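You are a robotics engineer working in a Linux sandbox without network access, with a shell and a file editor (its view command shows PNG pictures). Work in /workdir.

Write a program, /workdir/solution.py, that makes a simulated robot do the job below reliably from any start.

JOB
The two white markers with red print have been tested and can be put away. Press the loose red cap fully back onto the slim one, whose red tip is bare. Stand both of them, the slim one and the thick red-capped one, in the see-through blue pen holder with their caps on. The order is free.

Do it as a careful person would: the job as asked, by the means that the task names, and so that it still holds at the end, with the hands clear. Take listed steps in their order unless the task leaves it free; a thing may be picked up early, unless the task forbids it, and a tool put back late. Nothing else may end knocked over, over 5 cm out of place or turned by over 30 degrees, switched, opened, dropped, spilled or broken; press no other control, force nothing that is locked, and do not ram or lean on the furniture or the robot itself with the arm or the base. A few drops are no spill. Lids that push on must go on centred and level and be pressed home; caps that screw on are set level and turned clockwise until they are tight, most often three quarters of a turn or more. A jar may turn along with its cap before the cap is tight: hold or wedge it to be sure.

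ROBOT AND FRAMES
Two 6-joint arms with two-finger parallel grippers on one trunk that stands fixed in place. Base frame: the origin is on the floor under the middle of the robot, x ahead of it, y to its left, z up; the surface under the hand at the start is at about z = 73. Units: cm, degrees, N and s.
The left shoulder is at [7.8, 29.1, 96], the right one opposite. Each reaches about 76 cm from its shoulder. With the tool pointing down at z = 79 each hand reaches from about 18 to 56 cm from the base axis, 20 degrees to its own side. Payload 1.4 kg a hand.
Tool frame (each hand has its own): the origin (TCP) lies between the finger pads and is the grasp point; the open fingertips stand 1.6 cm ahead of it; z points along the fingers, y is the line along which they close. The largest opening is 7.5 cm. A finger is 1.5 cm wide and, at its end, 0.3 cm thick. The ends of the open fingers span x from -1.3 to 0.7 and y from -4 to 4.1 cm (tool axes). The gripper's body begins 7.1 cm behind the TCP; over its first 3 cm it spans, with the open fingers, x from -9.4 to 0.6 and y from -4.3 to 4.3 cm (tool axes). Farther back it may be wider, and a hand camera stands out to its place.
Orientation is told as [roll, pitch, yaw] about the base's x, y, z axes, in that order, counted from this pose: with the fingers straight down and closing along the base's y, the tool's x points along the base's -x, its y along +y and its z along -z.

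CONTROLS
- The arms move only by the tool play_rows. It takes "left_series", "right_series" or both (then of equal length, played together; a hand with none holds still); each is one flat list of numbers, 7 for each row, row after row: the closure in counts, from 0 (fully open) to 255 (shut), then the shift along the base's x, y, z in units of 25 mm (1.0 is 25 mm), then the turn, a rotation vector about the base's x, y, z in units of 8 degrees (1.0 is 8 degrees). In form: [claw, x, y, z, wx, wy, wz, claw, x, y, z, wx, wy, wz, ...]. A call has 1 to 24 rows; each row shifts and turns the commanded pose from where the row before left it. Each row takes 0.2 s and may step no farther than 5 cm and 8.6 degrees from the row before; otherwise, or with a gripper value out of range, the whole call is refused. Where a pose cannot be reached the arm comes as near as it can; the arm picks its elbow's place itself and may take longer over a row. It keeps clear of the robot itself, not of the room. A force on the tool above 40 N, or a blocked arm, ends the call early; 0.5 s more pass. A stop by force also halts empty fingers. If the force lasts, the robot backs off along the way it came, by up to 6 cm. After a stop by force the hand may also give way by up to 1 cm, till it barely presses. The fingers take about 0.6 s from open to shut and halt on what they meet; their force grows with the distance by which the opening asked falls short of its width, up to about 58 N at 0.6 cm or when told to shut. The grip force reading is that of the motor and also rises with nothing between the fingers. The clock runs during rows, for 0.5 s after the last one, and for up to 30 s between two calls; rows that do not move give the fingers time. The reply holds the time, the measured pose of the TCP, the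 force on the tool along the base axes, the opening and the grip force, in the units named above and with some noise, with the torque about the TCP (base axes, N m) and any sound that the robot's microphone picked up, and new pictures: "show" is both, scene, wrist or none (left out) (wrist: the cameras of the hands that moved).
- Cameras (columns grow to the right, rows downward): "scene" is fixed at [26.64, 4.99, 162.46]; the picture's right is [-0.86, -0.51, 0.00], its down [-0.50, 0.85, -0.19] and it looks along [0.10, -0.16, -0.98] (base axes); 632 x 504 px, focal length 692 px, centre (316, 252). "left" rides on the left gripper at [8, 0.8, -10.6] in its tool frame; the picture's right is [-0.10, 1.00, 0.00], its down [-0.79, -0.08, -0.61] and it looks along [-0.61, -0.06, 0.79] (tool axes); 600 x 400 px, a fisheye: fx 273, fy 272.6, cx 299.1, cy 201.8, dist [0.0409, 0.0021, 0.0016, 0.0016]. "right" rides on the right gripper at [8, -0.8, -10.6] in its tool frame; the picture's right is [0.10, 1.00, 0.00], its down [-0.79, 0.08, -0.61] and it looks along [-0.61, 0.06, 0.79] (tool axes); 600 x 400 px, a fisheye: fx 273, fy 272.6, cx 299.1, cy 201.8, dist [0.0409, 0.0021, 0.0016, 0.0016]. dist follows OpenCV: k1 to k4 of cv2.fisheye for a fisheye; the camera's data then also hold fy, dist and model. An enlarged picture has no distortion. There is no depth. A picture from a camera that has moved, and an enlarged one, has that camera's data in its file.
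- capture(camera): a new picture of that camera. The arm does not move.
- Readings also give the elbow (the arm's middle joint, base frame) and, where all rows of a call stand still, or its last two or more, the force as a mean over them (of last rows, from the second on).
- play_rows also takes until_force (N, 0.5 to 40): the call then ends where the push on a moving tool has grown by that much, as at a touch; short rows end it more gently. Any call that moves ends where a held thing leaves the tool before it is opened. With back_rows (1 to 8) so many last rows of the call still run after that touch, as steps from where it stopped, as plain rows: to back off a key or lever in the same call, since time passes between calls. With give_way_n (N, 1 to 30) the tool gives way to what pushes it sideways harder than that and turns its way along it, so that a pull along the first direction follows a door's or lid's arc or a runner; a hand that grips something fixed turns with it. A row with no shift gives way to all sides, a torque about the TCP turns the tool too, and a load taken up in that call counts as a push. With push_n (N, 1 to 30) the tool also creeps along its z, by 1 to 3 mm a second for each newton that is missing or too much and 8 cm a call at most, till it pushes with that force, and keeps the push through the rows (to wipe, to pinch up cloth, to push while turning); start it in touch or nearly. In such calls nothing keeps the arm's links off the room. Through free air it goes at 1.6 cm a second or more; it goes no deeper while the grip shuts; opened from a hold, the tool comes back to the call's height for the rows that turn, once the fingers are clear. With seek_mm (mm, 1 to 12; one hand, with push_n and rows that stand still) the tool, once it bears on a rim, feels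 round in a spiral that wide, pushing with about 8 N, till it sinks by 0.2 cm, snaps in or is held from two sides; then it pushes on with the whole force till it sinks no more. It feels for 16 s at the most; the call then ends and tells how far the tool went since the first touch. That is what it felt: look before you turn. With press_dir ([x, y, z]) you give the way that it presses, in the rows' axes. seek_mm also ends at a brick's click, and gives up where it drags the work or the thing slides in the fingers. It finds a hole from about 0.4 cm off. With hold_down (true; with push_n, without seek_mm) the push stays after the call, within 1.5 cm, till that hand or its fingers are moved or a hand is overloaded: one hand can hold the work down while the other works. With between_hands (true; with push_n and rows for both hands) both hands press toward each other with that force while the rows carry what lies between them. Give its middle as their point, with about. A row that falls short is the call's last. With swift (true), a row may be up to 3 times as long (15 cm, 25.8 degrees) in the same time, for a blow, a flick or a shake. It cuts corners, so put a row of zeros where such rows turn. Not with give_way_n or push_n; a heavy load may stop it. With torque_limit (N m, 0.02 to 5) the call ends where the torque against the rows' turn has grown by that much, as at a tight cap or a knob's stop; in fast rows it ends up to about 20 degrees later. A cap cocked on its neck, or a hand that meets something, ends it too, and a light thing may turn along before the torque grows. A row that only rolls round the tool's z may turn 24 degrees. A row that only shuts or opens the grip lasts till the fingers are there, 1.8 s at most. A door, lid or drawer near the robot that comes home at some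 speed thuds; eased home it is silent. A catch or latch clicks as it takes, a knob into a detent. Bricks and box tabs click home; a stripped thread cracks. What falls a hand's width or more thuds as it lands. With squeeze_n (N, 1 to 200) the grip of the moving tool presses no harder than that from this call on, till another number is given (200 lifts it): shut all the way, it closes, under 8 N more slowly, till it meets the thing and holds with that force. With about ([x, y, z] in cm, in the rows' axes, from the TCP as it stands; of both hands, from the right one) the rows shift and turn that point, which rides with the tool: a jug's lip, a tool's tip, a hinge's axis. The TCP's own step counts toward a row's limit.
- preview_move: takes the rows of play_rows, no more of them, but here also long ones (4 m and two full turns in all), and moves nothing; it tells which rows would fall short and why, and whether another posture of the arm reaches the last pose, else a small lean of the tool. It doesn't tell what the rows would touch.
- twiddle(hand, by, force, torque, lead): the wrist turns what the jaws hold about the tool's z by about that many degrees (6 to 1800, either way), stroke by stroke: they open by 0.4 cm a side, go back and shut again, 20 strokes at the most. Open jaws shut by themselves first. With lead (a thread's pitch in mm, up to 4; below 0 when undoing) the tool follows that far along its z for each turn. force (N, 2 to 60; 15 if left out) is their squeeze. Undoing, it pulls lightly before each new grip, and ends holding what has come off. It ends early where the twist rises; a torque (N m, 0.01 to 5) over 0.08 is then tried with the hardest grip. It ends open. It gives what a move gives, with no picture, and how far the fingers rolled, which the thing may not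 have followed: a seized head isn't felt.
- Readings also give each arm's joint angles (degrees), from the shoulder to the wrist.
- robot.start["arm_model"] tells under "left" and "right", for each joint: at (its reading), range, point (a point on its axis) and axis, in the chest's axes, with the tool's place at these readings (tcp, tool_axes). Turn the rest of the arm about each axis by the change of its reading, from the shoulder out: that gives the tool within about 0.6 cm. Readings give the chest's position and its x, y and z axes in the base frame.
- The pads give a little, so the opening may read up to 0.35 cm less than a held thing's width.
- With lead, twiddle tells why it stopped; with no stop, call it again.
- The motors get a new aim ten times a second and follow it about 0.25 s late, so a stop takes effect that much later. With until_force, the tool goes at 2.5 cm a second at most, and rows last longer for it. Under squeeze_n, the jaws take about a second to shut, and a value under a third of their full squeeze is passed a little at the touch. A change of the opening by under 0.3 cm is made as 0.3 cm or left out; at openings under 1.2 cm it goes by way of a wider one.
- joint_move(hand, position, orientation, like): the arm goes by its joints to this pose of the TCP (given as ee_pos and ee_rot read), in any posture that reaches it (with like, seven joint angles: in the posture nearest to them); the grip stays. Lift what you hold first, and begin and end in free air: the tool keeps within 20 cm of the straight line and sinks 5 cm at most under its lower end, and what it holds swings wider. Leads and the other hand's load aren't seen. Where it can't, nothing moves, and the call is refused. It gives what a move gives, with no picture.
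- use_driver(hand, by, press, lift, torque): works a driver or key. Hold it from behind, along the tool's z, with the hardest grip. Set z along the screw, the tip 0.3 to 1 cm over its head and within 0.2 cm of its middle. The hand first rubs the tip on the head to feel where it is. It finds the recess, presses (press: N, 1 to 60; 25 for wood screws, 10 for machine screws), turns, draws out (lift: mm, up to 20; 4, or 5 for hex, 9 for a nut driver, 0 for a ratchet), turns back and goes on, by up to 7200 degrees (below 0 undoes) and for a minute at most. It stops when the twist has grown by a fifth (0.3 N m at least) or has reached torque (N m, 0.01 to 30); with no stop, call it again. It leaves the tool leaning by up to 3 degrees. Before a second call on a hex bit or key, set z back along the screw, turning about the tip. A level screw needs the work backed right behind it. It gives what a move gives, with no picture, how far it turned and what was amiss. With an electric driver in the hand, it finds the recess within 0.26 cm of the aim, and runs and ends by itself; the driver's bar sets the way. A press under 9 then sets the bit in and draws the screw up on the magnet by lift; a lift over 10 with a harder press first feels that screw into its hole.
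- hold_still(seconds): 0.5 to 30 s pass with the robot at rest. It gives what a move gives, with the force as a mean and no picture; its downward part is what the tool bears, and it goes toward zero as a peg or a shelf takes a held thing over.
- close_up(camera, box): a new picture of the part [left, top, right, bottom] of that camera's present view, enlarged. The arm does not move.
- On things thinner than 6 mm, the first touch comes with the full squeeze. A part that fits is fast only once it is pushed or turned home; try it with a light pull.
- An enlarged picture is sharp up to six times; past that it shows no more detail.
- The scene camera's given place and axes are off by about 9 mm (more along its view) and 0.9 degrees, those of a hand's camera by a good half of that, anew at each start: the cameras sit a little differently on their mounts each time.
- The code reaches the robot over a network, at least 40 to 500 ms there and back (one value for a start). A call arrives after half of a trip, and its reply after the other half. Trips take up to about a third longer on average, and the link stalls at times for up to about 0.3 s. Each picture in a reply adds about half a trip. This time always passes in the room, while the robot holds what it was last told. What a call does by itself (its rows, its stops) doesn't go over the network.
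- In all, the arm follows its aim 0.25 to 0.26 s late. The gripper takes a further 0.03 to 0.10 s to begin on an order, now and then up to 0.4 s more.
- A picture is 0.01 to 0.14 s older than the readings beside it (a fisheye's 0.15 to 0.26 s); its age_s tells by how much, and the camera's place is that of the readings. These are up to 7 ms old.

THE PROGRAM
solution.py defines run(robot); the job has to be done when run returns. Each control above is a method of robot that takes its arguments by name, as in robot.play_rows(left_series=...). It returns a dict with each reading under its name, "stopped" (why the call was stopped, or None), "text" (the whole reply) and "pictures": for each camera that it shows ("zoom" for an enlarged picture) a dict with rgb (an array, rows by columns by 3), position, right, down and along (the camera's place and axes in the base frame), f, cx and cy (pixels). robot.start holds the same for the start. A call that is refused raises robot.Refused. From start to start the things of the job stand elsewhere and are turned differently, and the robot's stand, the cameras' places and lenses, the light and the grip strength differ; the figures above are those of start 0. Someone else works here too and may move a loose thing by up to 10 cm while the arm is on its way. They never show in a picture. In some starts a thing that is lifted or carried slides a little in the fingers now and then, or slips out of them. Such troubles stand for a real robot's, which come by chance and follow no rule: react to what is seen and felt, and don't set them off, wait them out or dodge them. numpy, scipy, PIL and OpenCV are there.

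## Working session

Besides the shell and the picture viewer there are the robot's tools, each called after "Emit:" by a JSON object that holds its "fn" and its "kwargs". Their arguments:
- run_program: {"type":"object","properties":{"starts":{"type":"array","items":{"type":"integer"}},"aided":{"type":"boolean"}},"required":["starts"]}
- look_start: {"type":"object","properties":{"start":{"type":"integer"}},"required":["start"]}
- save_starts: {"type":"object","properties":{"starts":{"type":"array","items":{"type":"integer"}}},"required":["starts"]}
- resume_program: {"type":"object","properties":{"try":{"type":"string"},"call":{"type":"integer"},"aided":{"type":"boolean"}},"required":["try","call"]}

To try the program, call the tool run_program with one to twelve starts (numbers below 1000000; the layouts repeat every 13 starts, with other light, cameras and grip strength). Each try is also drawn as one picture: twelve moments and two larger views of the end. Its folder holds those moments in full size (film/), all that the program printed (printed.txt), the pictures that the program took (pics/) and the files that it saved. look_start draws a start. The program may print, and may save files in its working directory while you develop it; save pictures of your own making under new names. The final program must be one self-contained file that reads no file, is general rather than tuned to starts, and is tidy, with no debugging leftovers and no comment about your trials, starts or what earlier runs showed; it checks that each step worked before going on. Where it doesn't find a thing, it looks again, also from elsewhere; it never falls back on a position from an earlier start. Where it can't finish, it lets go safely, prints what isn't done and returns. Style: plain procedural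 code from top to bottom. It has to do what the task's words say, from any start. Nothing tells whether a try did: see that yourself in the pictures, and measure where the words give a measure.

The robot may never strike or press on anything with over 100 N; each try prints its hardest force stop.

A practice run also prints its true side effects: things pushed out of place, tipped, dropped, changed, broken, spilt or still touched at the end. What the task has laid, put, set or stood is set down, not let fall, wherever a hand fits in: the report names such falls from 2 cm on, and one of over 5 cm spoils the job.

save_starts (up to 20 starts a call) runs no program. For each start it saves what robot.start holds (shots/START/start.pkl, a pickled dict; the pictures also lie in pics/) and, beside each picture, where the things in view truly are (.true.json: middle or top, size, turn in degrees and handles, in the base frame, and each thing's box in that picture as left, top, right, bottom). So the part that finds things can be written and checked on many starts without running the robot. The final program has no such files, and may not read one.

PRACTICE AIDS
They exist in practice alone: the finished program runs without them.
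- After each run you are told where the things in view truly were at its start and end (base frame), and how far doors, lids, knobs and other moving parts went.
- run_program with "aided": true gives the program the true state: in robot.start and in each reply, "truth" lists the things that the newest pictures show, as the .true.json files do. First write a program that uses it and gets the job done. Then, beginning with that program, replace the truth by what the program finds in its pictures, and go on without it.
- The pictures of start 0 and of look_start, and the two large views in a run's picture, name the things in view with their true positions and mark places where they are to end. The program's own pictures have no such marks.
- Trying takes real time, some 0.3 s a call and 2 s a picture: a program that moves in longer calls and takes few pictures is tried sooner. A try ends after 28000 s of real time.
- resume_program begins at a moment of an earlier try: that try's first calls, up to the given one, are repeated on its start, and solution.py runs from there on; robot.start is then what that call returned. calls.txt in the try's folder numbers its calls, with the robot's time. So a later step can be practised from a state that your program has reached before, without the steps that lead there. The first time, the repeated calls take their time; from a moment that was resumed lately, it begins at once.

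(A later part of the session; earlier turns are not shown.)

Emit:
{"fn": "run_program", "kwargs": {"starts": [101], "aided": true}}

```text
start 101: the program ran to its end; ended at 311 s after 240 calls; force stops 0; side effects: none; picture: runs/016_start101/film.png
truly, at the start (base frame, cm): red ink permanent marker middle [44.8, 0.4, 73.8], turned 179.0 degrees; pen holder top [54.2, -9.3, 73.4], turned -69.0 degrees; red ink slim permanent marker middle [49.0, -17.3, 73.6], turned 172.0 degrees; slim permanent marker cap middle [34.9, -8.0, 75.1], turned 180.0 degrees; fineliner cap middle [44.8, -13.4, 73.6], turned -39.0 degrees; permanent marker cap middle [44.7, -4.7, 73.8], turned 179.0 degrees; fineliner middle [48.1, -9.4, 73.5], turned -39.0 degrees; refillable permanent marker cap middle [46.8, 11.4, 73.8], turned 117.0 degrees; pen holder middle [54.2, -9.3, 78.4], turned -69.0 degrees; black ink refillable permanent marker middle [51.4, 13.7, 73.8], turned 117.0 degrees; rubber stamp middle [49.0, 27.0, 76.9], turned -160.0 degrees; curled top note middle [63.7, -27.2, 75.9], its own corners [[68.0, -26.7, 79.0], [59.6, -28.8, 79.0], [59.8, -29.6, 73.6], [68.2, -27.5, 73.6]], 36% lying open; sticky note pad middle [63.2, -25.2, 73.3], turned -166.0 degrees; click pen middle [63.0, -26.2, 74.0], turned 104.0 degrees
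truly, at the end (base frame, cm): red ink permanent marker middle [55.6, -11.6, 80.0], turned -58.0 degrees; pen holder top [54.5, -9.1, 73.4], turned -70.0 degrees; red ink slim permanent marker middle [31.6, 2.4, 73.6], turned 9.0 degrees; rubber stamp middle [49.0, 27.0, 76.9], turned -160.0 degrees; fineliner cap middle [44.8, -13.4, 73.6], turned -39.0 degrees; slim permanent marker cap middle [33.8, 4.3, 73.6], turned -146.0 degrees; ink pad middle [50.0, 41.0, 73.8], turned 180.0 degrees; refillable permanent marker cap middle [46.8, 11.4, 73.8], turned 117.0 degrees; permanent marker cap middle [55.6, -11.7, 85.2], turned -58.0 degrees; black ink refillable permanent marker middle [51.4, 13.7, 73.8], turned 117.0 degrees; fineliner middle [48.1, -9.4, 73.5], turned -39.0 degrees; pen holder middle [54.5, -9.1, 78.4], turned -70.0 degrees; marker refill pot middle [50.0, 56.0, 76.5], turned -120.0 degrees; curled top note middle [63.7, -27.2, 75.9], its own corners [[68.0, -26.7, 79.0], [59.6, -28.8, 79.0], [59.8, -29.6, 73.6], [68.2, -27.5, 73.6]], 36% lying open; click pen middle [63.0, -26.2, 74.0], turned 104.0 degrees; sticky note pad middle [63.2, -25.2, 73.3], turned -166.0 degrees
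truly, parts that move: click pen button slides from 0 (shut) to 8 (open) mm: -0 at the start, -0 to -0 on the way, -0 at the end
4 ] off [0.28 0.16 0.34] 0.6 lag [-1.03 -0.62 -1.77] w [1.  3.1 1.1 2.1 1.1 0.3] Fz 10.2
[281|218]    set down 1.92
[285|221]       steer l by [0. 0. 5.] off [ 0.12 -0.05 -0.1 ] 0.2 lag [ 0.11 -0.38  0.68] w [0.  2.  0.8 1.4 0.  0.3] Fz -2.4
[285|221] travel left [25. 30. 95.] rows 10 spare 0.3
[288|222] put down 5.06
[288|222] travel right [32.93  0.32 78.77] rows 25 spare 0.3
[296|225]       steer r by [-0.03  0.13 -2.51] off [0.12 0.06 0.1 ] 0.7 lag [-0.15  0.06 -0.43] w [0.2 0.8 0.4 0.1 0.4 0.2] Fz 2.0
[297|226]       steer r by [-0.12 -0.06 -0.4 ] off [-0.03 -0.11 -0.14] 0.3 lag [-0.11  0.14 -0.28] w [0.2 0.7 0.4 0.2 0.4 0.4] Fz 0.7
[298|227]       steer r by [ 0.03  0.11 -0.4 ] off [-0.05 -0.06  0.02] 0.4 lag [-0.07  0.19 -0.31] w [0.2 0.7 0.5 0.6 0.4 0.7] Fz 1.0
[299|228]       steer r by [ 0.05  0.06 -0.4 ] off [0.13 0.14 0.16] 0.5 lag [-0.2   0.04 -0.47] w [0.2 0.9 0.5 0.3 0.4 0.5] Fz 3.5
[300|229]       steer r by [-0.13 -0.14 -0.4 ] off [0.19 0.19 0.38] 0.7 lag [-0.35 -0.15 -0.85] w [0.2 1.4 0.6 0.3 0.4 0.3] Fz 4.4
[301|230]       steer r by [-0.19 -0.19 -0.4 ] off [0.15 0.27 0.38] 0.7 lag [-0.53 -0.43 -1.23] w [0.2 1.8 0.7 0.2 0.4 0.1] Fz 5.7
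[301|230]    set down 0.7
[305|233]       steer r by [0. 0. 5.] off [-0.1  -0.15 -0.49] 0.4 lag [0.26 0.5  0.82] w [0.2 1.2 0.8 1.1 0.4 0.7] Fz -2.3
[305|233] travel right [ 25. -30.  95.] rows 13 spare 0.3
[308|236]    holder {top: ([55.26, -9.86, 85.33]), spin: (330.13), score: 0.74, axis: ([-0.,  0.,  1.])}
[308|237]    find scene rough 0.83 bare mid [32.34  1.5  73.65] axis [ 0.16 -0.99  0.  ] score 0.97
[308|238]    widths [(1.38), (1.22)]
[308|238]    find scene rough 0.92 cap mid [34.62  3.45 73.66] axis [-0.56  0.83  0.  ] score 0.94
[308|239]    find scene rough 0.34 thick mid [ 67.12 -27.27  73.85] axis [-0.89 -0.45  0.  ] score 0.18
[308|240]    find scene rough 0.22 thick mid [ 67.33 -32.47  73.85] axis [-0.91  0.42  0.  ] score 0.17
[308|240] SURVEY [ 55.46 -10.06  83.9 ] [bare mid [32.34  1.5  73.65] axis [ 0.16 -0.99  0.  ] score 0.97, cap mid [34.62  3.45 73.66] axis [-0.56  0.83  0.  ] score 0.94]
[308|240] TRUTH thick [55.6, -11.6, 80.0] y-58 t0; slim [31.6, 2.4, 73.6] y9 t90; cap [33.8, 4.3, 73.6] y-146 t90; holder [54.5, -9.1, 78.4] y-70 t0
[308|240] TRUTH thick [55.6, -11.6, 80.0] y-58 t0; slim [31.6, 2.4, 73.6] y9 t90; cap [33.8, 4.3, 73.6] y-146 t90; holder [54.5, -9.1, 78.4] y-70 t0
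Not done: the cap is not on the slim marker.
Not done: the slim marker does not stand in the holder.
```

```bash
cd /workdir && grep -v "steer" runs/016_start101/printed.txt | cut -c1-330
```

```text
[0|0] travel left [25. 30. 95.] rows 8 spare 3.31
[2|1] KEYS [stopped, text, time, left_ee_pos, left_ee_rot, left_ft_force, left_torque, left_finger_gap, left_grip_force, left_joint angles, left_elbow, right_ee_pos, right_ee_rot, right_ft_force, right_torque, right_finger_gap, right_grip_force, right_joint angles, right_elbow, "left joints allow a turn about the tools z of", ch
[2|1] travel right [ 25. -30.  95.] rows 5 spare 2.14
[4|4]    holder {top: ([ 54.97, -10.08,  85.28]), spin: (331.58), score: 0.74, axis: ([-0., -0.,  1.])}
[4|5]    find scene rough 0.96 thick mid [45.69 -0.91 73.85] axis [-0.01 -1.    0.  ] score 0.94
[4|6]    find scene rough 0.8 bare mid [ 49.97 -18.44  73.65] axis [-0.13 -0.99  0.  ] score 0.95
[4|7]    find scene rough 0.98 cap mid [35.72 -9.09 75.15] axis [0. 0. 1.] score 0.96
[4|7] SURVEY [ 55.16 -10.29  83.9 ] [thick mid [45.69 -0.91 73.85] axis [-0.01 -1.    0.  ] score 0.94, bare mid [ 49.97 -18.44  73.65] axis [-0.13 -0.99  0.  ] score 0.95, cap mid [35.72 -9.09 75.15] axis [0. 0. 1.] score 0.96]
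[4|7] TRUTH thick [44.8, 0.4, 73.8] y179 t90; slim [49.0, -17.3, 73.6] y172 t90; cap [34.9, -8.0, 75.1] y180 t0; holder [54.2, -9.3, 78.4] y-69 t0
[4|7] take thick ((1.34), right, {name: thick, foot: ([10.85,  0.  ,  5.96]), axis: ([-0.91,  0.  , -0.41]), score: 1.0}, ([ 1.  , -0.01,  0.  ]))
[4|7] travel right [45.64 -6.32 81.89] rows 14 spare 0.3
[11|9]    pick thick mid [44.85  0.24 72.47] axis [-0.02 -1.    0.02] score 0.96 at [45.9  -6.41 82.37]
[13|11]    pick thick mid [44.84  0.27 72.39] axis [-0.02 -1.    0.02] score 0.80 at [44.66 -4.93 76.79]
[19|16]    touch 0.87
[21|18]    gap 1.68
[23|20]    grip right {name: thick, foot: ([10.85,  0.  ,  5.96]), axis: ([-0.91,  0.  , -0.41]), score: 1.0} -> {name: thick, foot: ([10.54, -0.49,  5.87]), axis: ([-0.91,  0.01, -0.41]), score: 0.54} gap 1.76
[23|20] insertion right ((0.42), ([-0.58,  2.39,  0.  ]), ([-0.94,  0.34,  0.  ]))
[23|20] lookouts [(4.29), ([ 37.43,  -3.85, 104.22]), ([52.91,  2.36, 96.4 ])]
[23|20] travel right [53.87 -8.75 99.93] rows 26 spare 0.3
[25|21] STOP stopped in row 1 (right hand): the held thing left the tool; the commanded pose is now the measured one
[25|21] TEXT [stopped in row 1 (right hand): the held thing left the tool; the commanded pose is now the measured one]
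[25|21] DROPPED right
[25|21] FAILED store_marker (thick,)
[25|21] travel right [ 25. -30.  95.] rows 15 spare 0.3
[28|24]    holder {top: ([ 54.97, -10.09,  85.25]), spin: (331.60), score: 0.73, axis: ([-0., -0.,  1.])}
[28|25]    find scene rough 0.96 thick mid [46.5  -1.94 73.85] axis [ 0.03 -1.    0.  ] score 0.90
[28|26]    find scene rough 0.8 bare mid [ 49.97 -18.45  73.65] axis [-0.13 -0.99  0.  ] score 0.95
[28|27]    find scene rough 0.98 cap mid [35.72 -9.08 75.15] axis [0. 0. 1.] score 0.96
[28|27] SURVEY [ 55.16 -10.29  83.9 ] [thick mid [46.5  -1.94 73.85] axis [ 0.03 -1.    0.  ] score 0.90, bare mid [ 49.97 -18.45  73.65] axis [-0.13 -0.99  0.  ] score 0.95, cap mid [35.72 -9.08 75.15] axis [0. 0. 1.] score 0.96]
[28|27] TRUTH thick [45.6, -0.6, 73.8] y-178 t90; slim [49.0, -17.3, 73.6] y172 t90; cap [34.9, -8.0, 75.1] y180 t0; holder [54.2, -9.3, 78.4] y-69 t0
[28|27] take thick ((1.86), right, {name: thick, foot: ([10.85,  0.  ,  5.96]), axis: ([-0.91,  0.  , -0.41]), score: 1.0}, ([0.98, 0.03, 0.17]))
[28|27] travel right [46.47 -7.35 81.87] rows 13 spare 0.3
[35|29]    pick thick mid [45.86 -0.73 72.44] axis [ 0.01 -1.    0.02] score 0.85 at [46.58 -7.66 82.1 ]
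[37|31]    pick thick mid [45.84 -0.7  72.3 ] axis [ 0.02 -1.    0.01] score 0.73 at [45.82 -6.01 76.75]
[44|36]    touch 1.22
[46|38]    gap 1.72
[48|40]    grip right {name: thick, foot: ([10.85,  0.  ,  5.96]), axis: ([-0.91,  0.  , -0.41]), score: 1.0} -> {name: thick, foot: ([10.1 ,  0.16,  7.45]), axis: ([-0.9 , -0.01, -0.44]), score: 0.63} gap 1.72
[48|40] insertion right ((0.44), ([ 0.59, -2.39,  0.  ]), ([-0.77,  0.64,  0.  ]))
[48|40] lookouts [(3.82), ([39.09, -7.47, 98.4 ]), ([51.94, -1.48, 94.4 ])]
[48|40] travel right [ 54.28 -14.44 100.24] rows 22 spare 0.12
[53|42]    grip right {name: thick, foot: ([10.1 ,  0.16,  7.45]), axis: ([-0.9 , -0.01, -0.44]), score: 0.63} -> {name: thick, foot: ([10.07,  0.11,  7.52]), axis: ([-0.9 , -0.  , -0.44]), score: 0.65} gap 1.72
[53|42] travel left [39.09 -7.47 98.4 ] rows 14 spare 2.29
[57|44]    seam 0.94 body 0.61
[57|44]    watch {top: ([53.68, -9.61, 83.56]), spin: (334.54), score: 0.85, axis: ([0.01, 0.05, 1.  ])} thick mid [ 55.02 -13.42  94.45] axis [0.02 0.06 1.  ] score 0.94 own thick mid [ 55.64 -12.85  93.98] axis [0.01 0.   1.  ] score 0.66
[57|44] TRUTH thick [54.6, -13.7, 94.3] y-57 t1; slim [49.0, -17.3, 73.6] y172 t90; holder [54.2, -9.3, 78.4] y-69 t0
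[57|44] travel left [51.94 -1.48 94.4 ] rows 8 spare 1.36
[61|46]    seam 0.9 body 0.53
[61|46]    watch {top: ([53.66, -9.29, 83.78]), spin: (334.03), score: 0.79, axis: ([0.05, 0.03, 1.  ])} thick mid [ 54.88 -13.65  94.69] axis [0.04 0.02 1.  ] score 0.90 own thick mid [ 55.64 -12.85  93.98] axis [0.01 0.   1.  ] score 0.66
[61|46] TRUTH thick [54.6, -13.7, 94.3] y-57 t1; slim [49.0, -17.3, 73.6] y172 t90; holder [54.2, -9.3, 78.4] y-69 t0
[61|46]    offset [-0.06 -1.96  4.  ] resid [ 0.  0.  0. -0.] tilts [-0.71  0.42] lean [-0.53  0.72 -0.  ]
[65|50]    seam 0.89 body 0.61
[65|50]    watch {top: ([53.55, -9.26, 83.66]), spin: (333.88), score: 0.82, axis: ([0.05, 0.03, 1.  ])} thick mid [ 54.74 -11.86  91.89] axis [0.05 0.02 1.  ] score 0.89 own thick mid [ 55.78 -11.03  91.32] axis [ 0.02 -0.01  1.  ] score 0.66
[65|50] TRUTH thick [54.8, -12.0, 91.7] y-57 t0; slim [49.0, -17.3, 73.6] y172 t90; holder [54.2, -9.3, 78.4] y-69 t0
[65|50] enter miss [-0.06 -1.96  4.  ] surprise [-0.05 -0.08  0.11]
[72|56]    rim -1.52
[72|56] TRUTH thick [54.8, -12.0, 91.7] y-57 t0; slim [49.0, -17.3, 73.6] y172 t90; holder [54.2, -9.3, 78.4] y-69 t0
[81|64]    floor 0.19
[81|64] TRUTH thick [54.8, -12.0, 91.7] y-57 t0; slim [49.0, -17.3, 73.6] y172 t90; holder [54.2, -9.3, 78.4] y-69 t0
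[85|68]    in holder left thick mid [ 54.97 -12.83  79.65] axis [0.05 0.03 1.  ] score 0.88
[85|68] travel left [25. 30. 95.] rows 12 spare 6.77
[89|69] travel right [ 25. -30.  95.] rows 12 spare 0.3
[92|72]    holder {top: ([ 54.99, -10.09,  85.2 ]), spin: (331.69), score: 0.75, axis: ([-0.,  0.,  1.])}
[92|73]    find scene rough 0.8 bare mid [ 49.97 -18.45  73.65] axis [-0.13 -0.99  0.  ] score 0.95
[92|74]    find scene rough 0.98 cap mid [35.73 -9.07 75.15] axis [0. 0. 1.] score 0.96
[92|74] SURVEY [ 55.17 -10.29  83.9 ] [bare mid [ 49.97 -18.45  73.65] axis [-0.13 -0.99  0.  ] score 0.95, cap mid [35.73 -9.07 75.15] axis [0. 0. 1.] score 0.96]
[92|74] TRUTH thick [55.4, -11.8, 80.0] y-57 t0; slim [49.0, -17.3, 73.6] y172 t90; cap [34.9, -8.0, 75.1] y180 t0; holder [54.2, -9.3, 78.4] y-69 t0
[92|74] take cap ((0.00), left, {name: cap, foot: ([0.67, 0.  , 3.41]), axis: ([-0.37,  0.  , -0.93]), score: 1.0}, ([0.94, 0.34, 0.  ]))
[92|74] travel left [35.5  -8.46 83.41] rows 16 spare 0.3
[98|76]    pick cap mid [34.12 -8.19 74.83] axis [0.04 0.03 1.  ] score 0.91 at [35.49 -8.27 83.74]
[101|78]    pick cap mid [34.35 -7.95 74.7 ] axis [0.05 0.02 1.  ] score 0.83 at [33.93 -7.25 79.13]
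[110|84]    gap 1.4
[112|86]    grip left {name: cap, foot: ([0.67, 0.  , 3.41]), axis: ([-0.37,  0.  , -0.93]), score: 1.0} -> {name: cap, foot: ([ 0.48, -0.17,  4.27]), axis: ([-0.23, -0.04, -0.97]), score: 0.59} gap 1.4
[112|86] travel left [31. 24. 88.] rows 12 spare 0.3
[115|87] take bare None
[115|87] stage bare ((0.13), right, {name: bare, foot: ([7.46, 0.  , 3.82]), axis: ([-0.94,  0.  , -0.34]), score: 1.0}, ([ 0.99, -0.13,  0.  ]))
[115|87] travel right [ 49.72 -20.4   81.69] rows 14 spare 0.3
[119|89]    pick bare mid [ 48.77 -17.29  72.41] axis [-0.14 -0.99 -0.01] score 0.92 at [ 49.74 -20.72  81.95]
[121|91]    pick bare mid [ 48.81 -17.07  72.37] axis [-0.14 -0.99 -0.01] score 0.87 at [ 48.69 -19.12  76.66]
[127|96]    touch 0.96
[129|98]    gap 1.16
[131|100]    grip right {name: bare, foot: ([7.46, 0.  , 3.82]), axis: ([-0.94,  0.  , -0.34]), score: 1.0} -> {name: bare, foot: ([ 7.22, -0.09,  4.51]), axis: ([-0.95,  0.  , -0.3 ]), score: 0.69} gap 1.16
[131|100] put down 0.14
[131|100] travel right [ 35.98 -16.4   79.75] rows 33 spare 0.22
[148|110]    set down -0.11
[152|113] capping False
[152|113] FAILED cap_marker ()
[152|113] travel right [ 25. -30.  95.] rows 17 spare 0.3
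[156|116]    holder {top: ([55.26, -9.86, 85.32]), spin: (330.13), score: 0.74, axis: ([-0.,  0.,  1.])}
[156|117]    find scene rough 0.85 bare mid [ 37.76 -19.    73.65] axis [-0.51  0.86  0.  ] score 0.96
[156|117] SURVEY [ 55.46 -10.06  83.9 ] [bare mid [ 37.76 -19.    73.65] axis [-0.51  0.86  0.  ] score 0.96]
[156|117] TRUTH thick [55.6, -11.6, 80.0] y-58 t0; slim [36.9, -17.8, 73.6] y31 t90; cap [31.3, 23.9, 87.1] y-111 t13; holder [54.5, -9.1, 78.4] y-70 t0
[156|117] take bare ((0.03), right, {name: bare, foot: ([-7.35,  0.  ,  3.57]), axis: ([ 0.94,  0.  , -0.34]), score: 1.0}, ([0.86, 0.51, 0.  ]))
[156|117] travel right [ 36.85 -17.48  81.49] rows 11 spare 0.3
[160|119]    pick bare mid [ 37.03 -18.36  73.06] axis [-0.5   0.87  0.02] score 0.91 at [ 37.07 -17.53  81.86]
[162|121]    pick bare mid [ 37.05 -18.21  73.08] axis [-0.5   0.87  0.02] score 0.71 at [ 36.04 -16.97  76.83]
[168|126]    touch 0.64
[170|128]    gap 1.12
[172|130]    grip right {name: bare, foot: ([-7.35,  0.  ,  3.57]), axis: ([ 0.94,  0.  , -0.34]), score: 1.0} -> {name: bare, foot: ([-6.91, -0.03,  3.85]), axis: ([ 0.93, -0.  , -0.38]), score: 0.67} gap 1.12
[172|130] capping ((0.93), ([27.,  6., 73.]), ([0.87, 0.5 , 0.  ]), ([ 0.71, -0.71,  0.  ]))
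[172|130] travel right [27.5   5.21 83.86] rows 16 spare 0.3
[176|132]    grip right {name: bare, foot: ([-6.91, -0.03,  3.85]), axis: ([ 0.93, -0.  , -0.38]), score: 0.67} -> {name: bare, foot: ([-6.98, -0.04,  3.94]), axis: ([ 0.93, -0.  , -0.38]), score: 0.53} gap 1.12
[185|140] stand -0.18
[185|140] travel left [26.87  5.14 92.8 ] rows 18 spare 0.05
[189|142]    grip left {name: cap, foot: ([ 0.48, -0.17,  4.27]), axis: ([-0.23, -0.04, -0.97]), score: 0.59} -> {name: cap, foot: ([ 0.45, -0.16,  4.34]), axis: ([-0.24, -0.03, -0.97]), score: 0.64} gap 1.4
[189|143]    nib for left bare mid [26.1   6.36 78.78] axis [0.01 0.01 1.  ] score 0.93 for right bare mid [27.05  6.06 79.2 ] axis [ 0.01 -0.02  1.  ] score 0.53
[192|146]    sight right bare mid [27.01  6.09 79.19] axis [ 0.01 -0.02  1.  ] score 0.69 cap mid [26.88  6.89 89.89] axis [-0.11 -0.05  0.99] score 0.81
[192|147]    sight left bare mid [26.17  6.29 78.62] axis [0.02 0.02 1.  ] score 0.92 cap mid [26.2   6.44 89.56] axis [ 0. -0.  1.] score 0.75
[192|147]    offset [0.31 0.34 2.75] resid [-0.02  0.05 -0.01 -0.08] tilts [-6.95 -0.64] lean [-5.35 -5.09  0.  ]
[192|147] align miss 0.49 gap 2.75 angle 7.34
[192|147] TRUTH slim [27.0, 5.7, 79.4] y90 t3; cap [26.6, 5.9, 90.7] y114 t10
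[197|151]    sight right bare mid [27.    6.1  79.18] axis [ 0.01 -0.03  1.  ] score 0.69 cap mid [26.62  7.01 87.83] axis [ 0.   -0.05  1.  ] score 0.75
[197|152]    sight left bare mid [25.99  6.15 78.68] axis [0.03 0.03 1.  ] score 0.91 cap mid [25.99  6.18 87.81] axis [0.1  0.08 0.99] score 0.77
[197|152]    offset [0.04 0.08 1.1 ] resid [-0.01  0.03 -0.01 -0.03] tilts [-1.08 -0.1 ] lean [-0.81 -0.79 -0.  ]
[197|152] align miss 0.11 gap 1.09 angle 1.14
[197|152] TRUTH slim [26.9, 5.7, 79.4] y90 t3; cap [26.6, 5.8, 88.9] y114 t2
[210|165]    slid 0.08
[211|166]    press 6 [-0.09  0.01 -0.01] [ 0.15 -0.28 -0.36] F [-1.6, 2.4, 6.5] R [27.58  5.19 80.75]
[212|167]    press 12 [ 0.01  0.12 -0.12] [ 0.42 -0.15 -0.18] F [-1.4, 0.2, 12.4] R [27.58  5.19 80.75]
[213|168] TEXT [heard: snap]
[213|168]    press 18 [ 0.    0.11 -0.24] [ 0.62 -0.22 -0.21] F [-2.7, 0.5, 17.5] R [27.58  5.19 80.74]
[213|168] TRUTH slim [26.9, 5.7, 79.4] y90 t3; cap [26.6, 5.8, 88.9] y114 t2
[215|170]    seat cap mid [27.29  6.07 84.49] axis [ 0.06 -0.01  1.  ] score 0.39 9.53
[218|171] TEXT [heard: pop]
[218|171] FAILED cap_marker ()
[218|171] travel left [31. 24. 88.] rows 18 spare 0.1
[222|172] travel right [ 31. -24.  88.] rows 18 spare 0.3
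[226|175]    holder {top: ([55.26, -9.86, 85.32]), spin: (330.13), score: 0.73, axis: ([-0.,  0.,  1.])}
[226|175] SURVEY [ 55.46 -10.06  83.9 ] []
[226|175] TRUTH thick [55.6, -11.6, 80.0] y-58 t0; slim [32.6, -23.7, 86.7] y103 t82; cap [31.3, 23.9, 87.0] y-111 t13; holder [54.5, -9.1, 78.4] y-70 t0
[226|175] capping ((0.80), ([29.,  2., 73.]), ([0.87, 0.5 , 0.  ]), ([ 0.71, -0.71,  0.  ]))
[226|175] travel right [29.58  1.13 83.97] rows 16 spare 0.3
[232|177]    grip right {name: bare, foot: ([-6.97, -0.06,  4.01]), axis: ([ 0.92, -0.  , -0.38]), score: 0.69} -> {name: bare, foot: ([-7.03, -0.03,  4.  ]), axis: ([ 0.93, -0.  , -0.37]), score: 0.54} gap 1.12
[241|185] stand -0.22
[241|185] travel left [29.13  1.38 92.81] rows 17 spare 0.2
[245|187]    grip left {name: cap, foot: ([ 0.45, -0.16,  4.34]), axis: ([-0.24, -0.03, -0.97]), score: 0.64} -> {name: cap, foot: ([ 0.38, -0.14,  4.39]), axis: ([-0.25, -0.03, -0.97]), score: 0.64} gap 1.4
[245|188]    nib for left bare mid [28.36  2.39 78.75] axis [0.02 0.01 1.  ] score 0.94 for right bare mid [29.19  2.18 79.16] axis [ 0.01 -0.02  1.  ] score 0.54
[247|190]    sight right bare mid [29.13  2.23 79.16] axis [ 0.01 -0.02  1.  ] score 0.73 cap mid [28.92  3.17 89.64] axis [-0.1  -0.08  0.99] score 0.79
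[247|191]    sight left bare mid [28.45  2.34 78.6 ] axis [0.03 0.02 1.  ] score 0.90 cap mid [28.36  2.57 89.31] axis [ 0.01 -0.02  1.  ] score 0.77
[247|191]    offset [0.21 0.5  2.58] resid [-0.02  0.05 -0.01 -0.08] tilts [-7.5  -0.99] lean [-5.62 -5.83 -0.  ]
[247|191] align miss 0.59 gap 2.57 angle 8.04
[247|191] TRUTH slim [29.2, 1.8, 79.4] y89 t3; cap [28.8, 2.1, 90.5] y114 t10
[252|195]    sight right bare mid [29.11  2.24 79.14] axis [ 0.02 -0.02  1.  ] score 0.69 cap mid [28.9  3.2 87.8] axis [ 0.02 -0.04  1.  ] score 0.75
[252|196]    sight left bare mid [28.19  2.18 78.71] axis [0.04 0.02 1.  ] score 0.90 cap mid [28.24  2.13 87.71] axis [0.11 0.08 0.99] score 0.77
[252|196]    offset [0.13 0.09 1.07] resid [-0.01  0.03 -0.01 -0.03] tilts [-0.38 -0.19] lean [-0.22 -0.42  0.  ]
[252|196] align miss 0.16 gap 1.07 angle 0.48
[252|196] TRUTH slim [29.2, 1.8, 79.4] y89 t3; cap [29.0, 1.9, 88.8] y114 t2
[263|206]    slid 1.32
[264|207]    press 6 [ 0.05  0.09 -0.01] [ 0.14 -0.14 -0.  ] F [-0.7, 0.4, 7.6] R [29.73  1.25 80.79]
[266|208]    press 12 [ 0.05  0.11 -0.09] [ 0.29 -0.28 -0.1 ] F [1.8, -2.3, 13.1] R [29.73  1.25 80.78]
[267|209]    press 18 [-0.01  0.13 -0.17] [ 0.62 -0.22 -0.31] F [-2.8, 2.4, 19.1] R [29.73  1.26 80.76]
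[268|210]    press 24 [-0.07  0.34 -0.39] [ 1.1  -0.16 -0.26] F [-1.3, 0.6, 24.6] R [29.75  1.26 80.76]
[269|211]    press 30 [-0.1   0.43 -0.79] [ 1.77 -0.04 -0.19] F [1.2, -1.9, 31.3] R [29.75  1.26 80.75]
[269|211] TRUTH slim [29.2, 1.8, 79.4] y89 t3; cap [29.0, 1.9, 88.8] y114 t2
[274|213] FAILED cap_marker ()
[274|213] put down 8.08
[274|213] travel left [32.85  2.76 81.34] rows 12 spare 0.23
[281|218]    set down 1.92
[285|221] travel left [25. 30. 95.] rows 10 spare 0.3
[288|222] put down 5.06
[288|222] travel right [32.93  0.32 78.77] rows 25 spare 0.3
[301|230]    set down 0.7
[305|233] travel right [ 25. -30.  95.] rows 13 spare 0.3
[308|236]    holder {top: ([55.26, -9.86, 85.33]), spin: (330.13), score: 0.74, axis: ([-0.,  0.,  1.])}
[308|237]    find scene rough 0.83 bare mid [32.34  1.5  73.65] axis [ 0.16 -0.99  0.  ] score 0.97
[308|238]    widths [(1.38), (1.22)]
[308|238]    find scene rough 0.92 cap mid [34.62  3.45 73.66] axis [-0.56  0.83  0.  ] score 0.94
[308|239]    find scene rough 0.34 thick mid [ 67.12 -27.27  73.85] axis [-0.89 -0.45  0.  ] score 0.18
[308|240]    find scene rough 0.22 thick mid [ 67.33 -32.47  73.85] axis [-0.91  0.42  0.  ] score 0.17
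[308|240] SURVEY [ 55.46 -10.06  83.9 ] [bare mid [32.34  1.5  73.65] axis [ 0.16 -0.99  0.  ] score 0.97, cap mid [34.62  3.45 73.66] axis [-0.56  0.83  0.  ] score 0.94]
[308|240] TRUTH thick [55.6, -11.6, 80.0] y-58 t0; slim [31.6, 2.4, 73.6] y9 t90; cap [33.8, 4.3, 73.6] y-146 t90; holder [54.5, -9.1, 78.4] y-70 t0
[308|240] TRUTH thick [55.6, -11.6, 80.0] y-58 t0; slim [31.6, 2.4, 73.6] y9 t90; cap [33.8, 4.3, 73.6] y-146 t90; holder [54.5, -9.1, 78.4] y-70 t0
Not done: the cap is not on the slim marker.
Not done: the slim marker does not stand in the holder.
```

View /workdir/runs/016_start101/film.png

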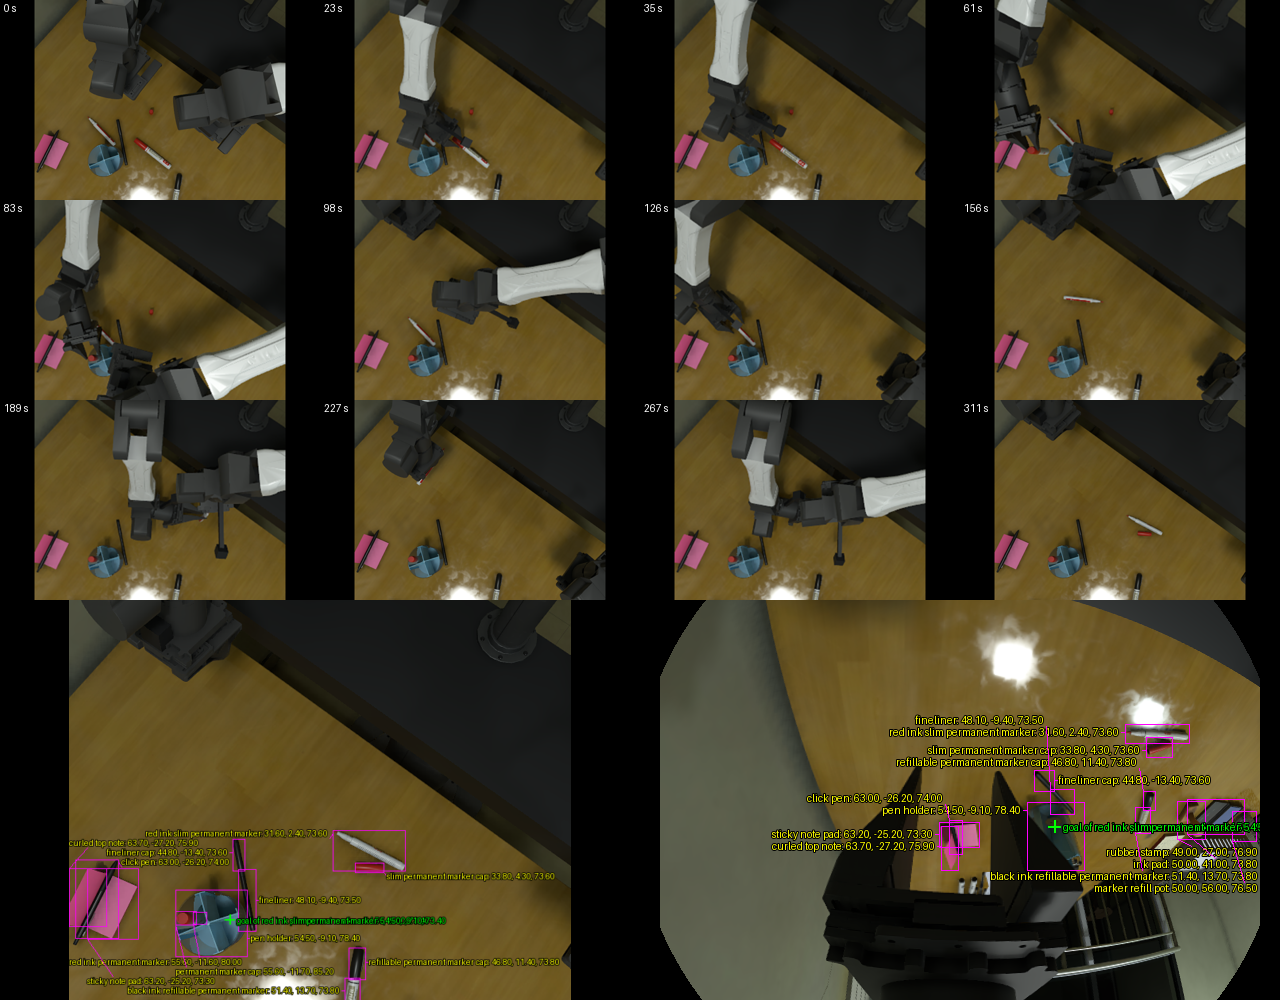

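```bash
cd /workdir && awk -F'[|\\]]' '$2>=152 && $2<=172 || $2>=196 && $2<=213' runs/016_start101/printed.txt | cut -c1-200; ls runs/016_start101/fit_* | tr '\n' ' '; cat dev/mont.py
```

```text
[197|152]    sight left bare mid [25.99  6.15 78.68] axis [0.03 0.03 1.  ] score 0.91 cap mid [25.99  6.18 87.81] axis [0.1  0.08 0.99] score 0.77
[197|152]    offset [0.04 0.08 1.1 ] resid [-0.01  0.03 -0.01 -0.03] tilts [-1.08 -0.1 ] lean [-0.81 -0.79 -0.  ]
[197|152] align miss 0.11 gap 1.09 angle 1.14
[197|152] TRUTH slim [26.9, 5.7, 79.4] y90 t3; cap [26.6, 5.8, 88.9] y114 t2
[199|153]       steer l by [ 0.01 -0.05 -0.4 ] off [ 0.14 -0.04  0.11] 0.2 lag [-0.09  0.07 -0.43] w [0.3 1.2 0.7 0.4 0.1 0.2] Fz 2.2
[200|154]       steer l by [-0.14  0.05 -0.4 ] off [-0.09  0.   -0.04] 0.1 lag [-0.14 -0.02 -0.38] w [0.2 1.3 0.5 0.2 0.2 0.2] Fz 1.9
[201|155]       steer l by [ 0.08  0.01 -0.4 ] off [-0.03  0.03  0.06] 0.1 lag [-0.04  0.01 -0.45] w [0.2 1.5 0.4 0.3 0.2 0.2] Fz 2.2
[202|156]       steer l by [ 0.03 -0.02 -0.4 ] off [ 0.02 -0.01 -0.02] 0.1 lag [-0.06  0.03 -0.43] w [0.2 1.4 0.4 0.2 0.2 0.2] Fz 2.0
[203|157]       steer l by [-0.03  0.02 -0.4 ] off [ 0.04 -0.03 -0.06] 0.2 lag [-0.11  0.06 -0.37] w [0.2 1.3 0.5 0.1 0.3 0. ] Fz 2.6
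[204|158]       steer l by [-0.04  0.04 -0.4 ] off [-0.04  0.02 -0.02] 0.2 lag [-0.07  0.04 -0.35] w [0.2 1.2 0.5 0.1 0.3 0.2] Fz 2.0
[205|159]       steer l by [ 0.03 -0.01 -0.4 ] off [ 0.02 -0.04  0.09] 0.2 lag [-0.09  0.09 -0.44] w [0.3 1.2 0.7 0.4 0.3 0.4] Fz 2.4
[206|160]       steer l by [-0.02  0.05 -0.4 ] off [ 0.01 -0.02 -0.  ] 0.5 lag [-0.11  0.12 -0.44] w [0.3 1.4 0.4 0.  0.4 0. ] Fz 1.6
[206|161]       steer l by [-0.02  0.03 -0.4 ] off [ 0.06 -0.04 -0.04] 0.5 lag [-0.17  0.16 -0.39] w [0.1 1.2 0.6 0.1 0.  0.3] Fz 2.0
[207|162]       steer l by [-0.06  0.05 -0.4 ] off [ 0.03 -0.05  0.05] 0.5 lag [-0.23  0.2  -0.44] w [0.2 1.3 0.6 0.  0.4 0.6] Fz 1.1
[208|163]       steer l by [-0.04  0.06 -0.4 ] off [ 0.15 -0.08 -0.05] 0.4 lag [-0.38  0.28 -0.39] w [0.4 1.2 0.6 0.  0.5 0.4] Fz 3.2
[210|164]       steer l by [-0.15  0.09 -0.4 ] off [ 0.06 -0.19  0.35] 0.3 lag [-0.43  0.46 -0.73] w [0.2 1.4 1.2 0.5 0.5 0.5] Fz 4.4
[210|165]       steer l by [-0.06  0.2  -0.39] off [ 0.17 -0.07  0.34] 0.5 lag [-0.53  0.61 -1.07] w [0.  0.  1.5 0.8 0.6 0.3] Fz 7.3
[210|165]    slid 0.08
[211|166]    press 6 [-0.09  0.01 -0.01] [ 0.15 -0.28 -0.36] F [-1.6, 2.4, 6.5] R [27.58  5.19 80.75]
[212|167]    press 12 [ 0.01  0.12 -0.12] [ 0.42 -0.15 -0.18] F [-1.4, 0.2, 12.4] R [27.58  5.19 80.75]
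[213|168] TEXT [heard: snap]
[213|168]    press 18 [ 0.    0.11 -0.24] [ 0.62 -0.22 -0.21] F [-2.7, 0.5, 17.5] R [27.58  5.19 80.74]
[213|168] TRUTH slim [26.9, 5.7, 79.4] y90 t3; cap [26.6, 5.8, 88.9] y114 t2
[215|170]    seat cap mid [27.29  6.07 84.49] axis [ 0.06 -0.01  1.  ] score 0.39 9.53
[218|171] TEXT [heard: pop]
[218|171]       steer l by [0.  0.  5.5] off [-0.02  0.21 -0.06] 0.4 lag [ 0.1  -0.2   0.52] w [0.2 1.2 0.7 0.  0.1 0.4] Fz -2.9
[218|171] FAILED cap_marker ()
[218|171] travel left [31. 24. 88.] rows 18 spare 0.1
[222|172] travel right [ 31. -24.  88.] rows 18 spare 0.3
[252|196]    sight left bare mid [28.19  2.18 78.71] axis [0.04 0.02 1.  ] score 0.90 cap mid [28.24  2.13 87.71] axis [0.11 0.08 0.99] score 0.77
[252|196]    offset [0.13 0.09 1.07] resid [-0.01  0.03 -0.01 -0.03] tilts [-0.38 -0.19] lean [-0.22 -0.42  0.  ]
[252|196] align miss 0.16 gap 1.07 angle 0.48
[252|196] TRUTH slim [29.2, 1.8, 79.4] y89 t3; cap [29.0, 1.9, 88.8] y114 t2
[255|197]       steer l by [-0.1  -0.08 -0.4 ] off [ 0.1  -0.07  0.25] 0.2 lag [-0.26 -0.02 -0.55] w [0.1 1.3 1.2 0.6 0.6 0.3] Fz 1.6
[256|198]       steer l by [-0.1   0.07 -0.4 ] off [-0.08  0.09 -0.12] 0.2 lag [-0.2  -0.09 -0.42] w [0.1 1.3 0.8 0.5 0.7 0.3] Fz 1.2
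[256|199]       steer l by [ 0.07 -0.08 -0.4 ] off [-0.11 -0.06 -0.02] 0.4 lag [-0.08 -0.02 -0.4 ] w [0.2 1.3 0.8 0.5 0.4 0.2] Fz 1.6
[258|200]       steer l by [ 0.1   0.07 -0.4 ] off [ 0.13 -0.02  0.08] 0.3 lag [-0.12  0.08 -0.5 ] w [0.  1.3 0.9 0.4 0.4 0.2] Fz 1.0
[259|201]       steer l by [-0.13  0.03 -0.4 ] off [-0.14  0.04 -0.11] 0.1 lag [-0.    0.03 -0.39] w [0.  1.5 0.4 0.1 0.5 0.3] Fz 1.4
[260|202]       steer l by [ 0.13 -0.03 -0.4 ] off [ 0.1  -0.01  0.02] 0.1 lag [-0.11  0.05 -0.41] w [0.  1.4 0.6 0.2 0.5 0.3] Fz 1.4
[260|203]       steer l by [-0.11  0.02 -0.4 ] off [-0.   -0.01  0.11] 0.1 lag [-0.11  0.06 -0.52] w [0.  1.5 0.7 0.3 0.5 0.3] Fz 1.5
[261|204]       steer l by [-0.    0.02 -0.4 ] off [-0.04 -0.07 -0.12] 0.1 lag [-0.07  0.13 -0.4 ] w [0.  1.4 0.6 0.  0.5 0.3] Fz 2.1
[262|205]       steer l by [ 0.03  0.08 -0.4 ] off [ 0.02 -0.09  0.38] 0.2 lag [-0.2   0.13 -0.76] w [0.1 1.6 1.2 0.7 0.6 0.3] Fz 5.1
[263|206]       steer l by [-0.02  0.09 -0.4 ] off [ 0.02 -0.09  0.37] 0.2 lag [-0.23  0.22 -1.13] w [0.2 1.9 1.7 1.3 0.7 0. ] Fz 7.9
[263|206]    slid 1.32
[264|207]    press 6 [ 0.05  0.09 -0.01] [ 0.14 -0.14 -0.  ] F [-0.7, 0.4, 7.6] R [29.73  1.25 80.79]
[266|208]    press 12 [ 0.05  0.11 -0.09] [ 0.29 -0.28 -0.1 ] F [1.8, -2.3, 13.1] R [29.73  1.25 80.78]
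[267|209]    press 18 [-0.01  0.13 -0.17] [ 0.62 -0.22 -0.31] F [-2.8, 2.4, 19.1] R [29.73  1.26 80.76]
[268|210]    press 24 [-0.07  0.34 -0.39] [ 1.1  -0.16 -0.26] F [-1.3, 0.6, 24.6] R [29.75  1.26 80.76]
[269|211]    press 30 [-0.1   0.43 -0.79] [ 1.77 -0.04 -0.19] F [1.2, -1.9, 31.3] R [29.75  1.26 80.75]
[269|211] TRUTH slim [29.2, 1.8, 79.4] y89 t3; cap [29.0, 1.9, 88.8] y114 t2
[274|213]       steer l by [0.  0.  5.5] off [0.06 0.   0.05] 0.4 lag [ 0.06 -0.27  0.65] w [0.1 1.1 0.8 0.3 0.5 0.1] Fz -2.8
[274|213] FAILED cap_marker ()
[274|213] put down 8.08
[274|213] travel left [32.85  2.76 81.34] rows 12 spare 0.23
runs/016_start101/fit_001_holder.jpg runs/016_start101/fit_002_thick.jpg runs/016_start101/fit_003_bare.jpg runs/016_start101/fit_004_cap.jpg runs/016_start101/fit_005_thick.jpg runs/016_start101/fit_006_thick.jpg runs/016_start101/fit_007_thick.jpg runs/016_start101/fit_008_holder.jpg runs/016_start101/fit_009_thick.jpg runs/016_start101/fit_010_bare.jpg runs/016_start101/fit_011_cap.jpg runs/016_start101/fit_012_thick.jpg runs/016_start101/fit_013_thick.jpg runs/016_start101/fit_014_thick.jpg runs/016_start101/fit_015_thick.jpg runs/016_start101/fit_016_holder.jpg runs/016_start101/fit_017_thick.jpg runs/016_start101/fit_018_thick.jpg runs/016_start101/fit_019_holder.jpg runs/016_start101/fit_020_thick.jpg runs/016_start101/fit_021_thick.jpg runs/016_start101/fit_022_holder.jpg runs/016_start101/fit_023_thick.jpg runs/016_start101/fit_024_thick.jpg runs/016_start101/fit_025_thick.jpg runs/016_start101/fit_026_holder.jpg runs/016_start101/fit_027_bare.jpg runs/016_start101/fit_028_cap.jpg runs/016_start101/fit_029_cap.jpg runs/016_start101/fit_030_cap.jpg runs/016_start101/fit_031_cap.jpg runs/016_start101/fit_032_bare.jpg runs/016_start101/fit_033_bare.jpg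 runs/016_start101/fit_034_bare.jpg runs/016_start101/fit_035_holder.jpg runs/016_start101/fit_036_bare.jpg runs/016_start101/fit_037_bare.jpg runs/016_start101/fit_038_bare.jpg runs/016_start101/fit_039_bare.jpg runs/016_start101/fit_040_bare.jpg runs/016_start101/fit_041_cap.jpg runs/016_start101/fit_042_bare.jpg runs/016_start101/fit_043_bare.jpg runs/016_start101/fit_044_cap.jpg runs/016_start101/fit_045_bare.jpg runs/016_start101/fit_046_cap.jpg runs/016_start101/fit_047_bare.jpg runs/016_start101/fit_048_cap.jpg runs/016_start101/fit_049_bare.jpg runs/016_start101/fit_050_cap.jpg runs/016_start101/fit_051_cap.jpg runs/016_start101/fit_052_holder.jpg runs/016_start101/fit_053_bare.jpg runs/016_start101/fit_054_cap.jpg runs/016_start101/fit_055_bare.jpg runs/016_start101/fit_056_bare.jpg runs/016_start101/fit_057_cap.jpg runs/016_start101/fit_058_bare.jpg runs/016_start101/fit_059_cap.jpg runs/016_start101/fit_060_bare.jpg runs/016_start101/fit_061_cap.jpg runs/016_start101/fit_062_bare.jpg runs/016_start101/fit_063_cap.jpg runs/016_start101/fit_064_holder.jpg runs/016_start101/fit_065_bare.jpg runs/016_start101/fit_066_cap.jpg runs/016_start101/fit_067_thick.jpg runs/016_start101/fit_068_thick.jpg import sys
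from PIL import Image, ImageDraw
out=sys.argv[1]; cols=int(sys.argv[2]); w=int(sys.argv[3]); fs=sys.argv[4:]
ims=[Image.open(f).convert('RGB') for f in fs]
ims=[i.resize((w,int(i.height*w/i.width)),Image.LANCZOS) for i in ims]
h=max(i.height for i in ims)
rows=(len(ims)+cols-1)//cols
W=Image.new('RGB',(w*cols,h*rows))
for k,(i,f) in enumerate(zip(ims,fs)):
    ImageDraw.Draw(i).text((3,3),'/'.join(f.split('/')[-3:]),fill=(0,255,0))
    W.paste(i,(w*(k%cols),h*(k//cols)))
W.save(out)
```

```bash
cd /workdir/runs/016_start101 && python ../../dev/mont.py /tmp/m.png 4 420 fit_006* fit_007* fit_013* fit_014* fit_029* fit_030* fit_031* fit_041* fit_047* fit_048* fit_049* fit_050* fit_051* fit_060* fit_061* fit_063*
```

```text
(no output)
```

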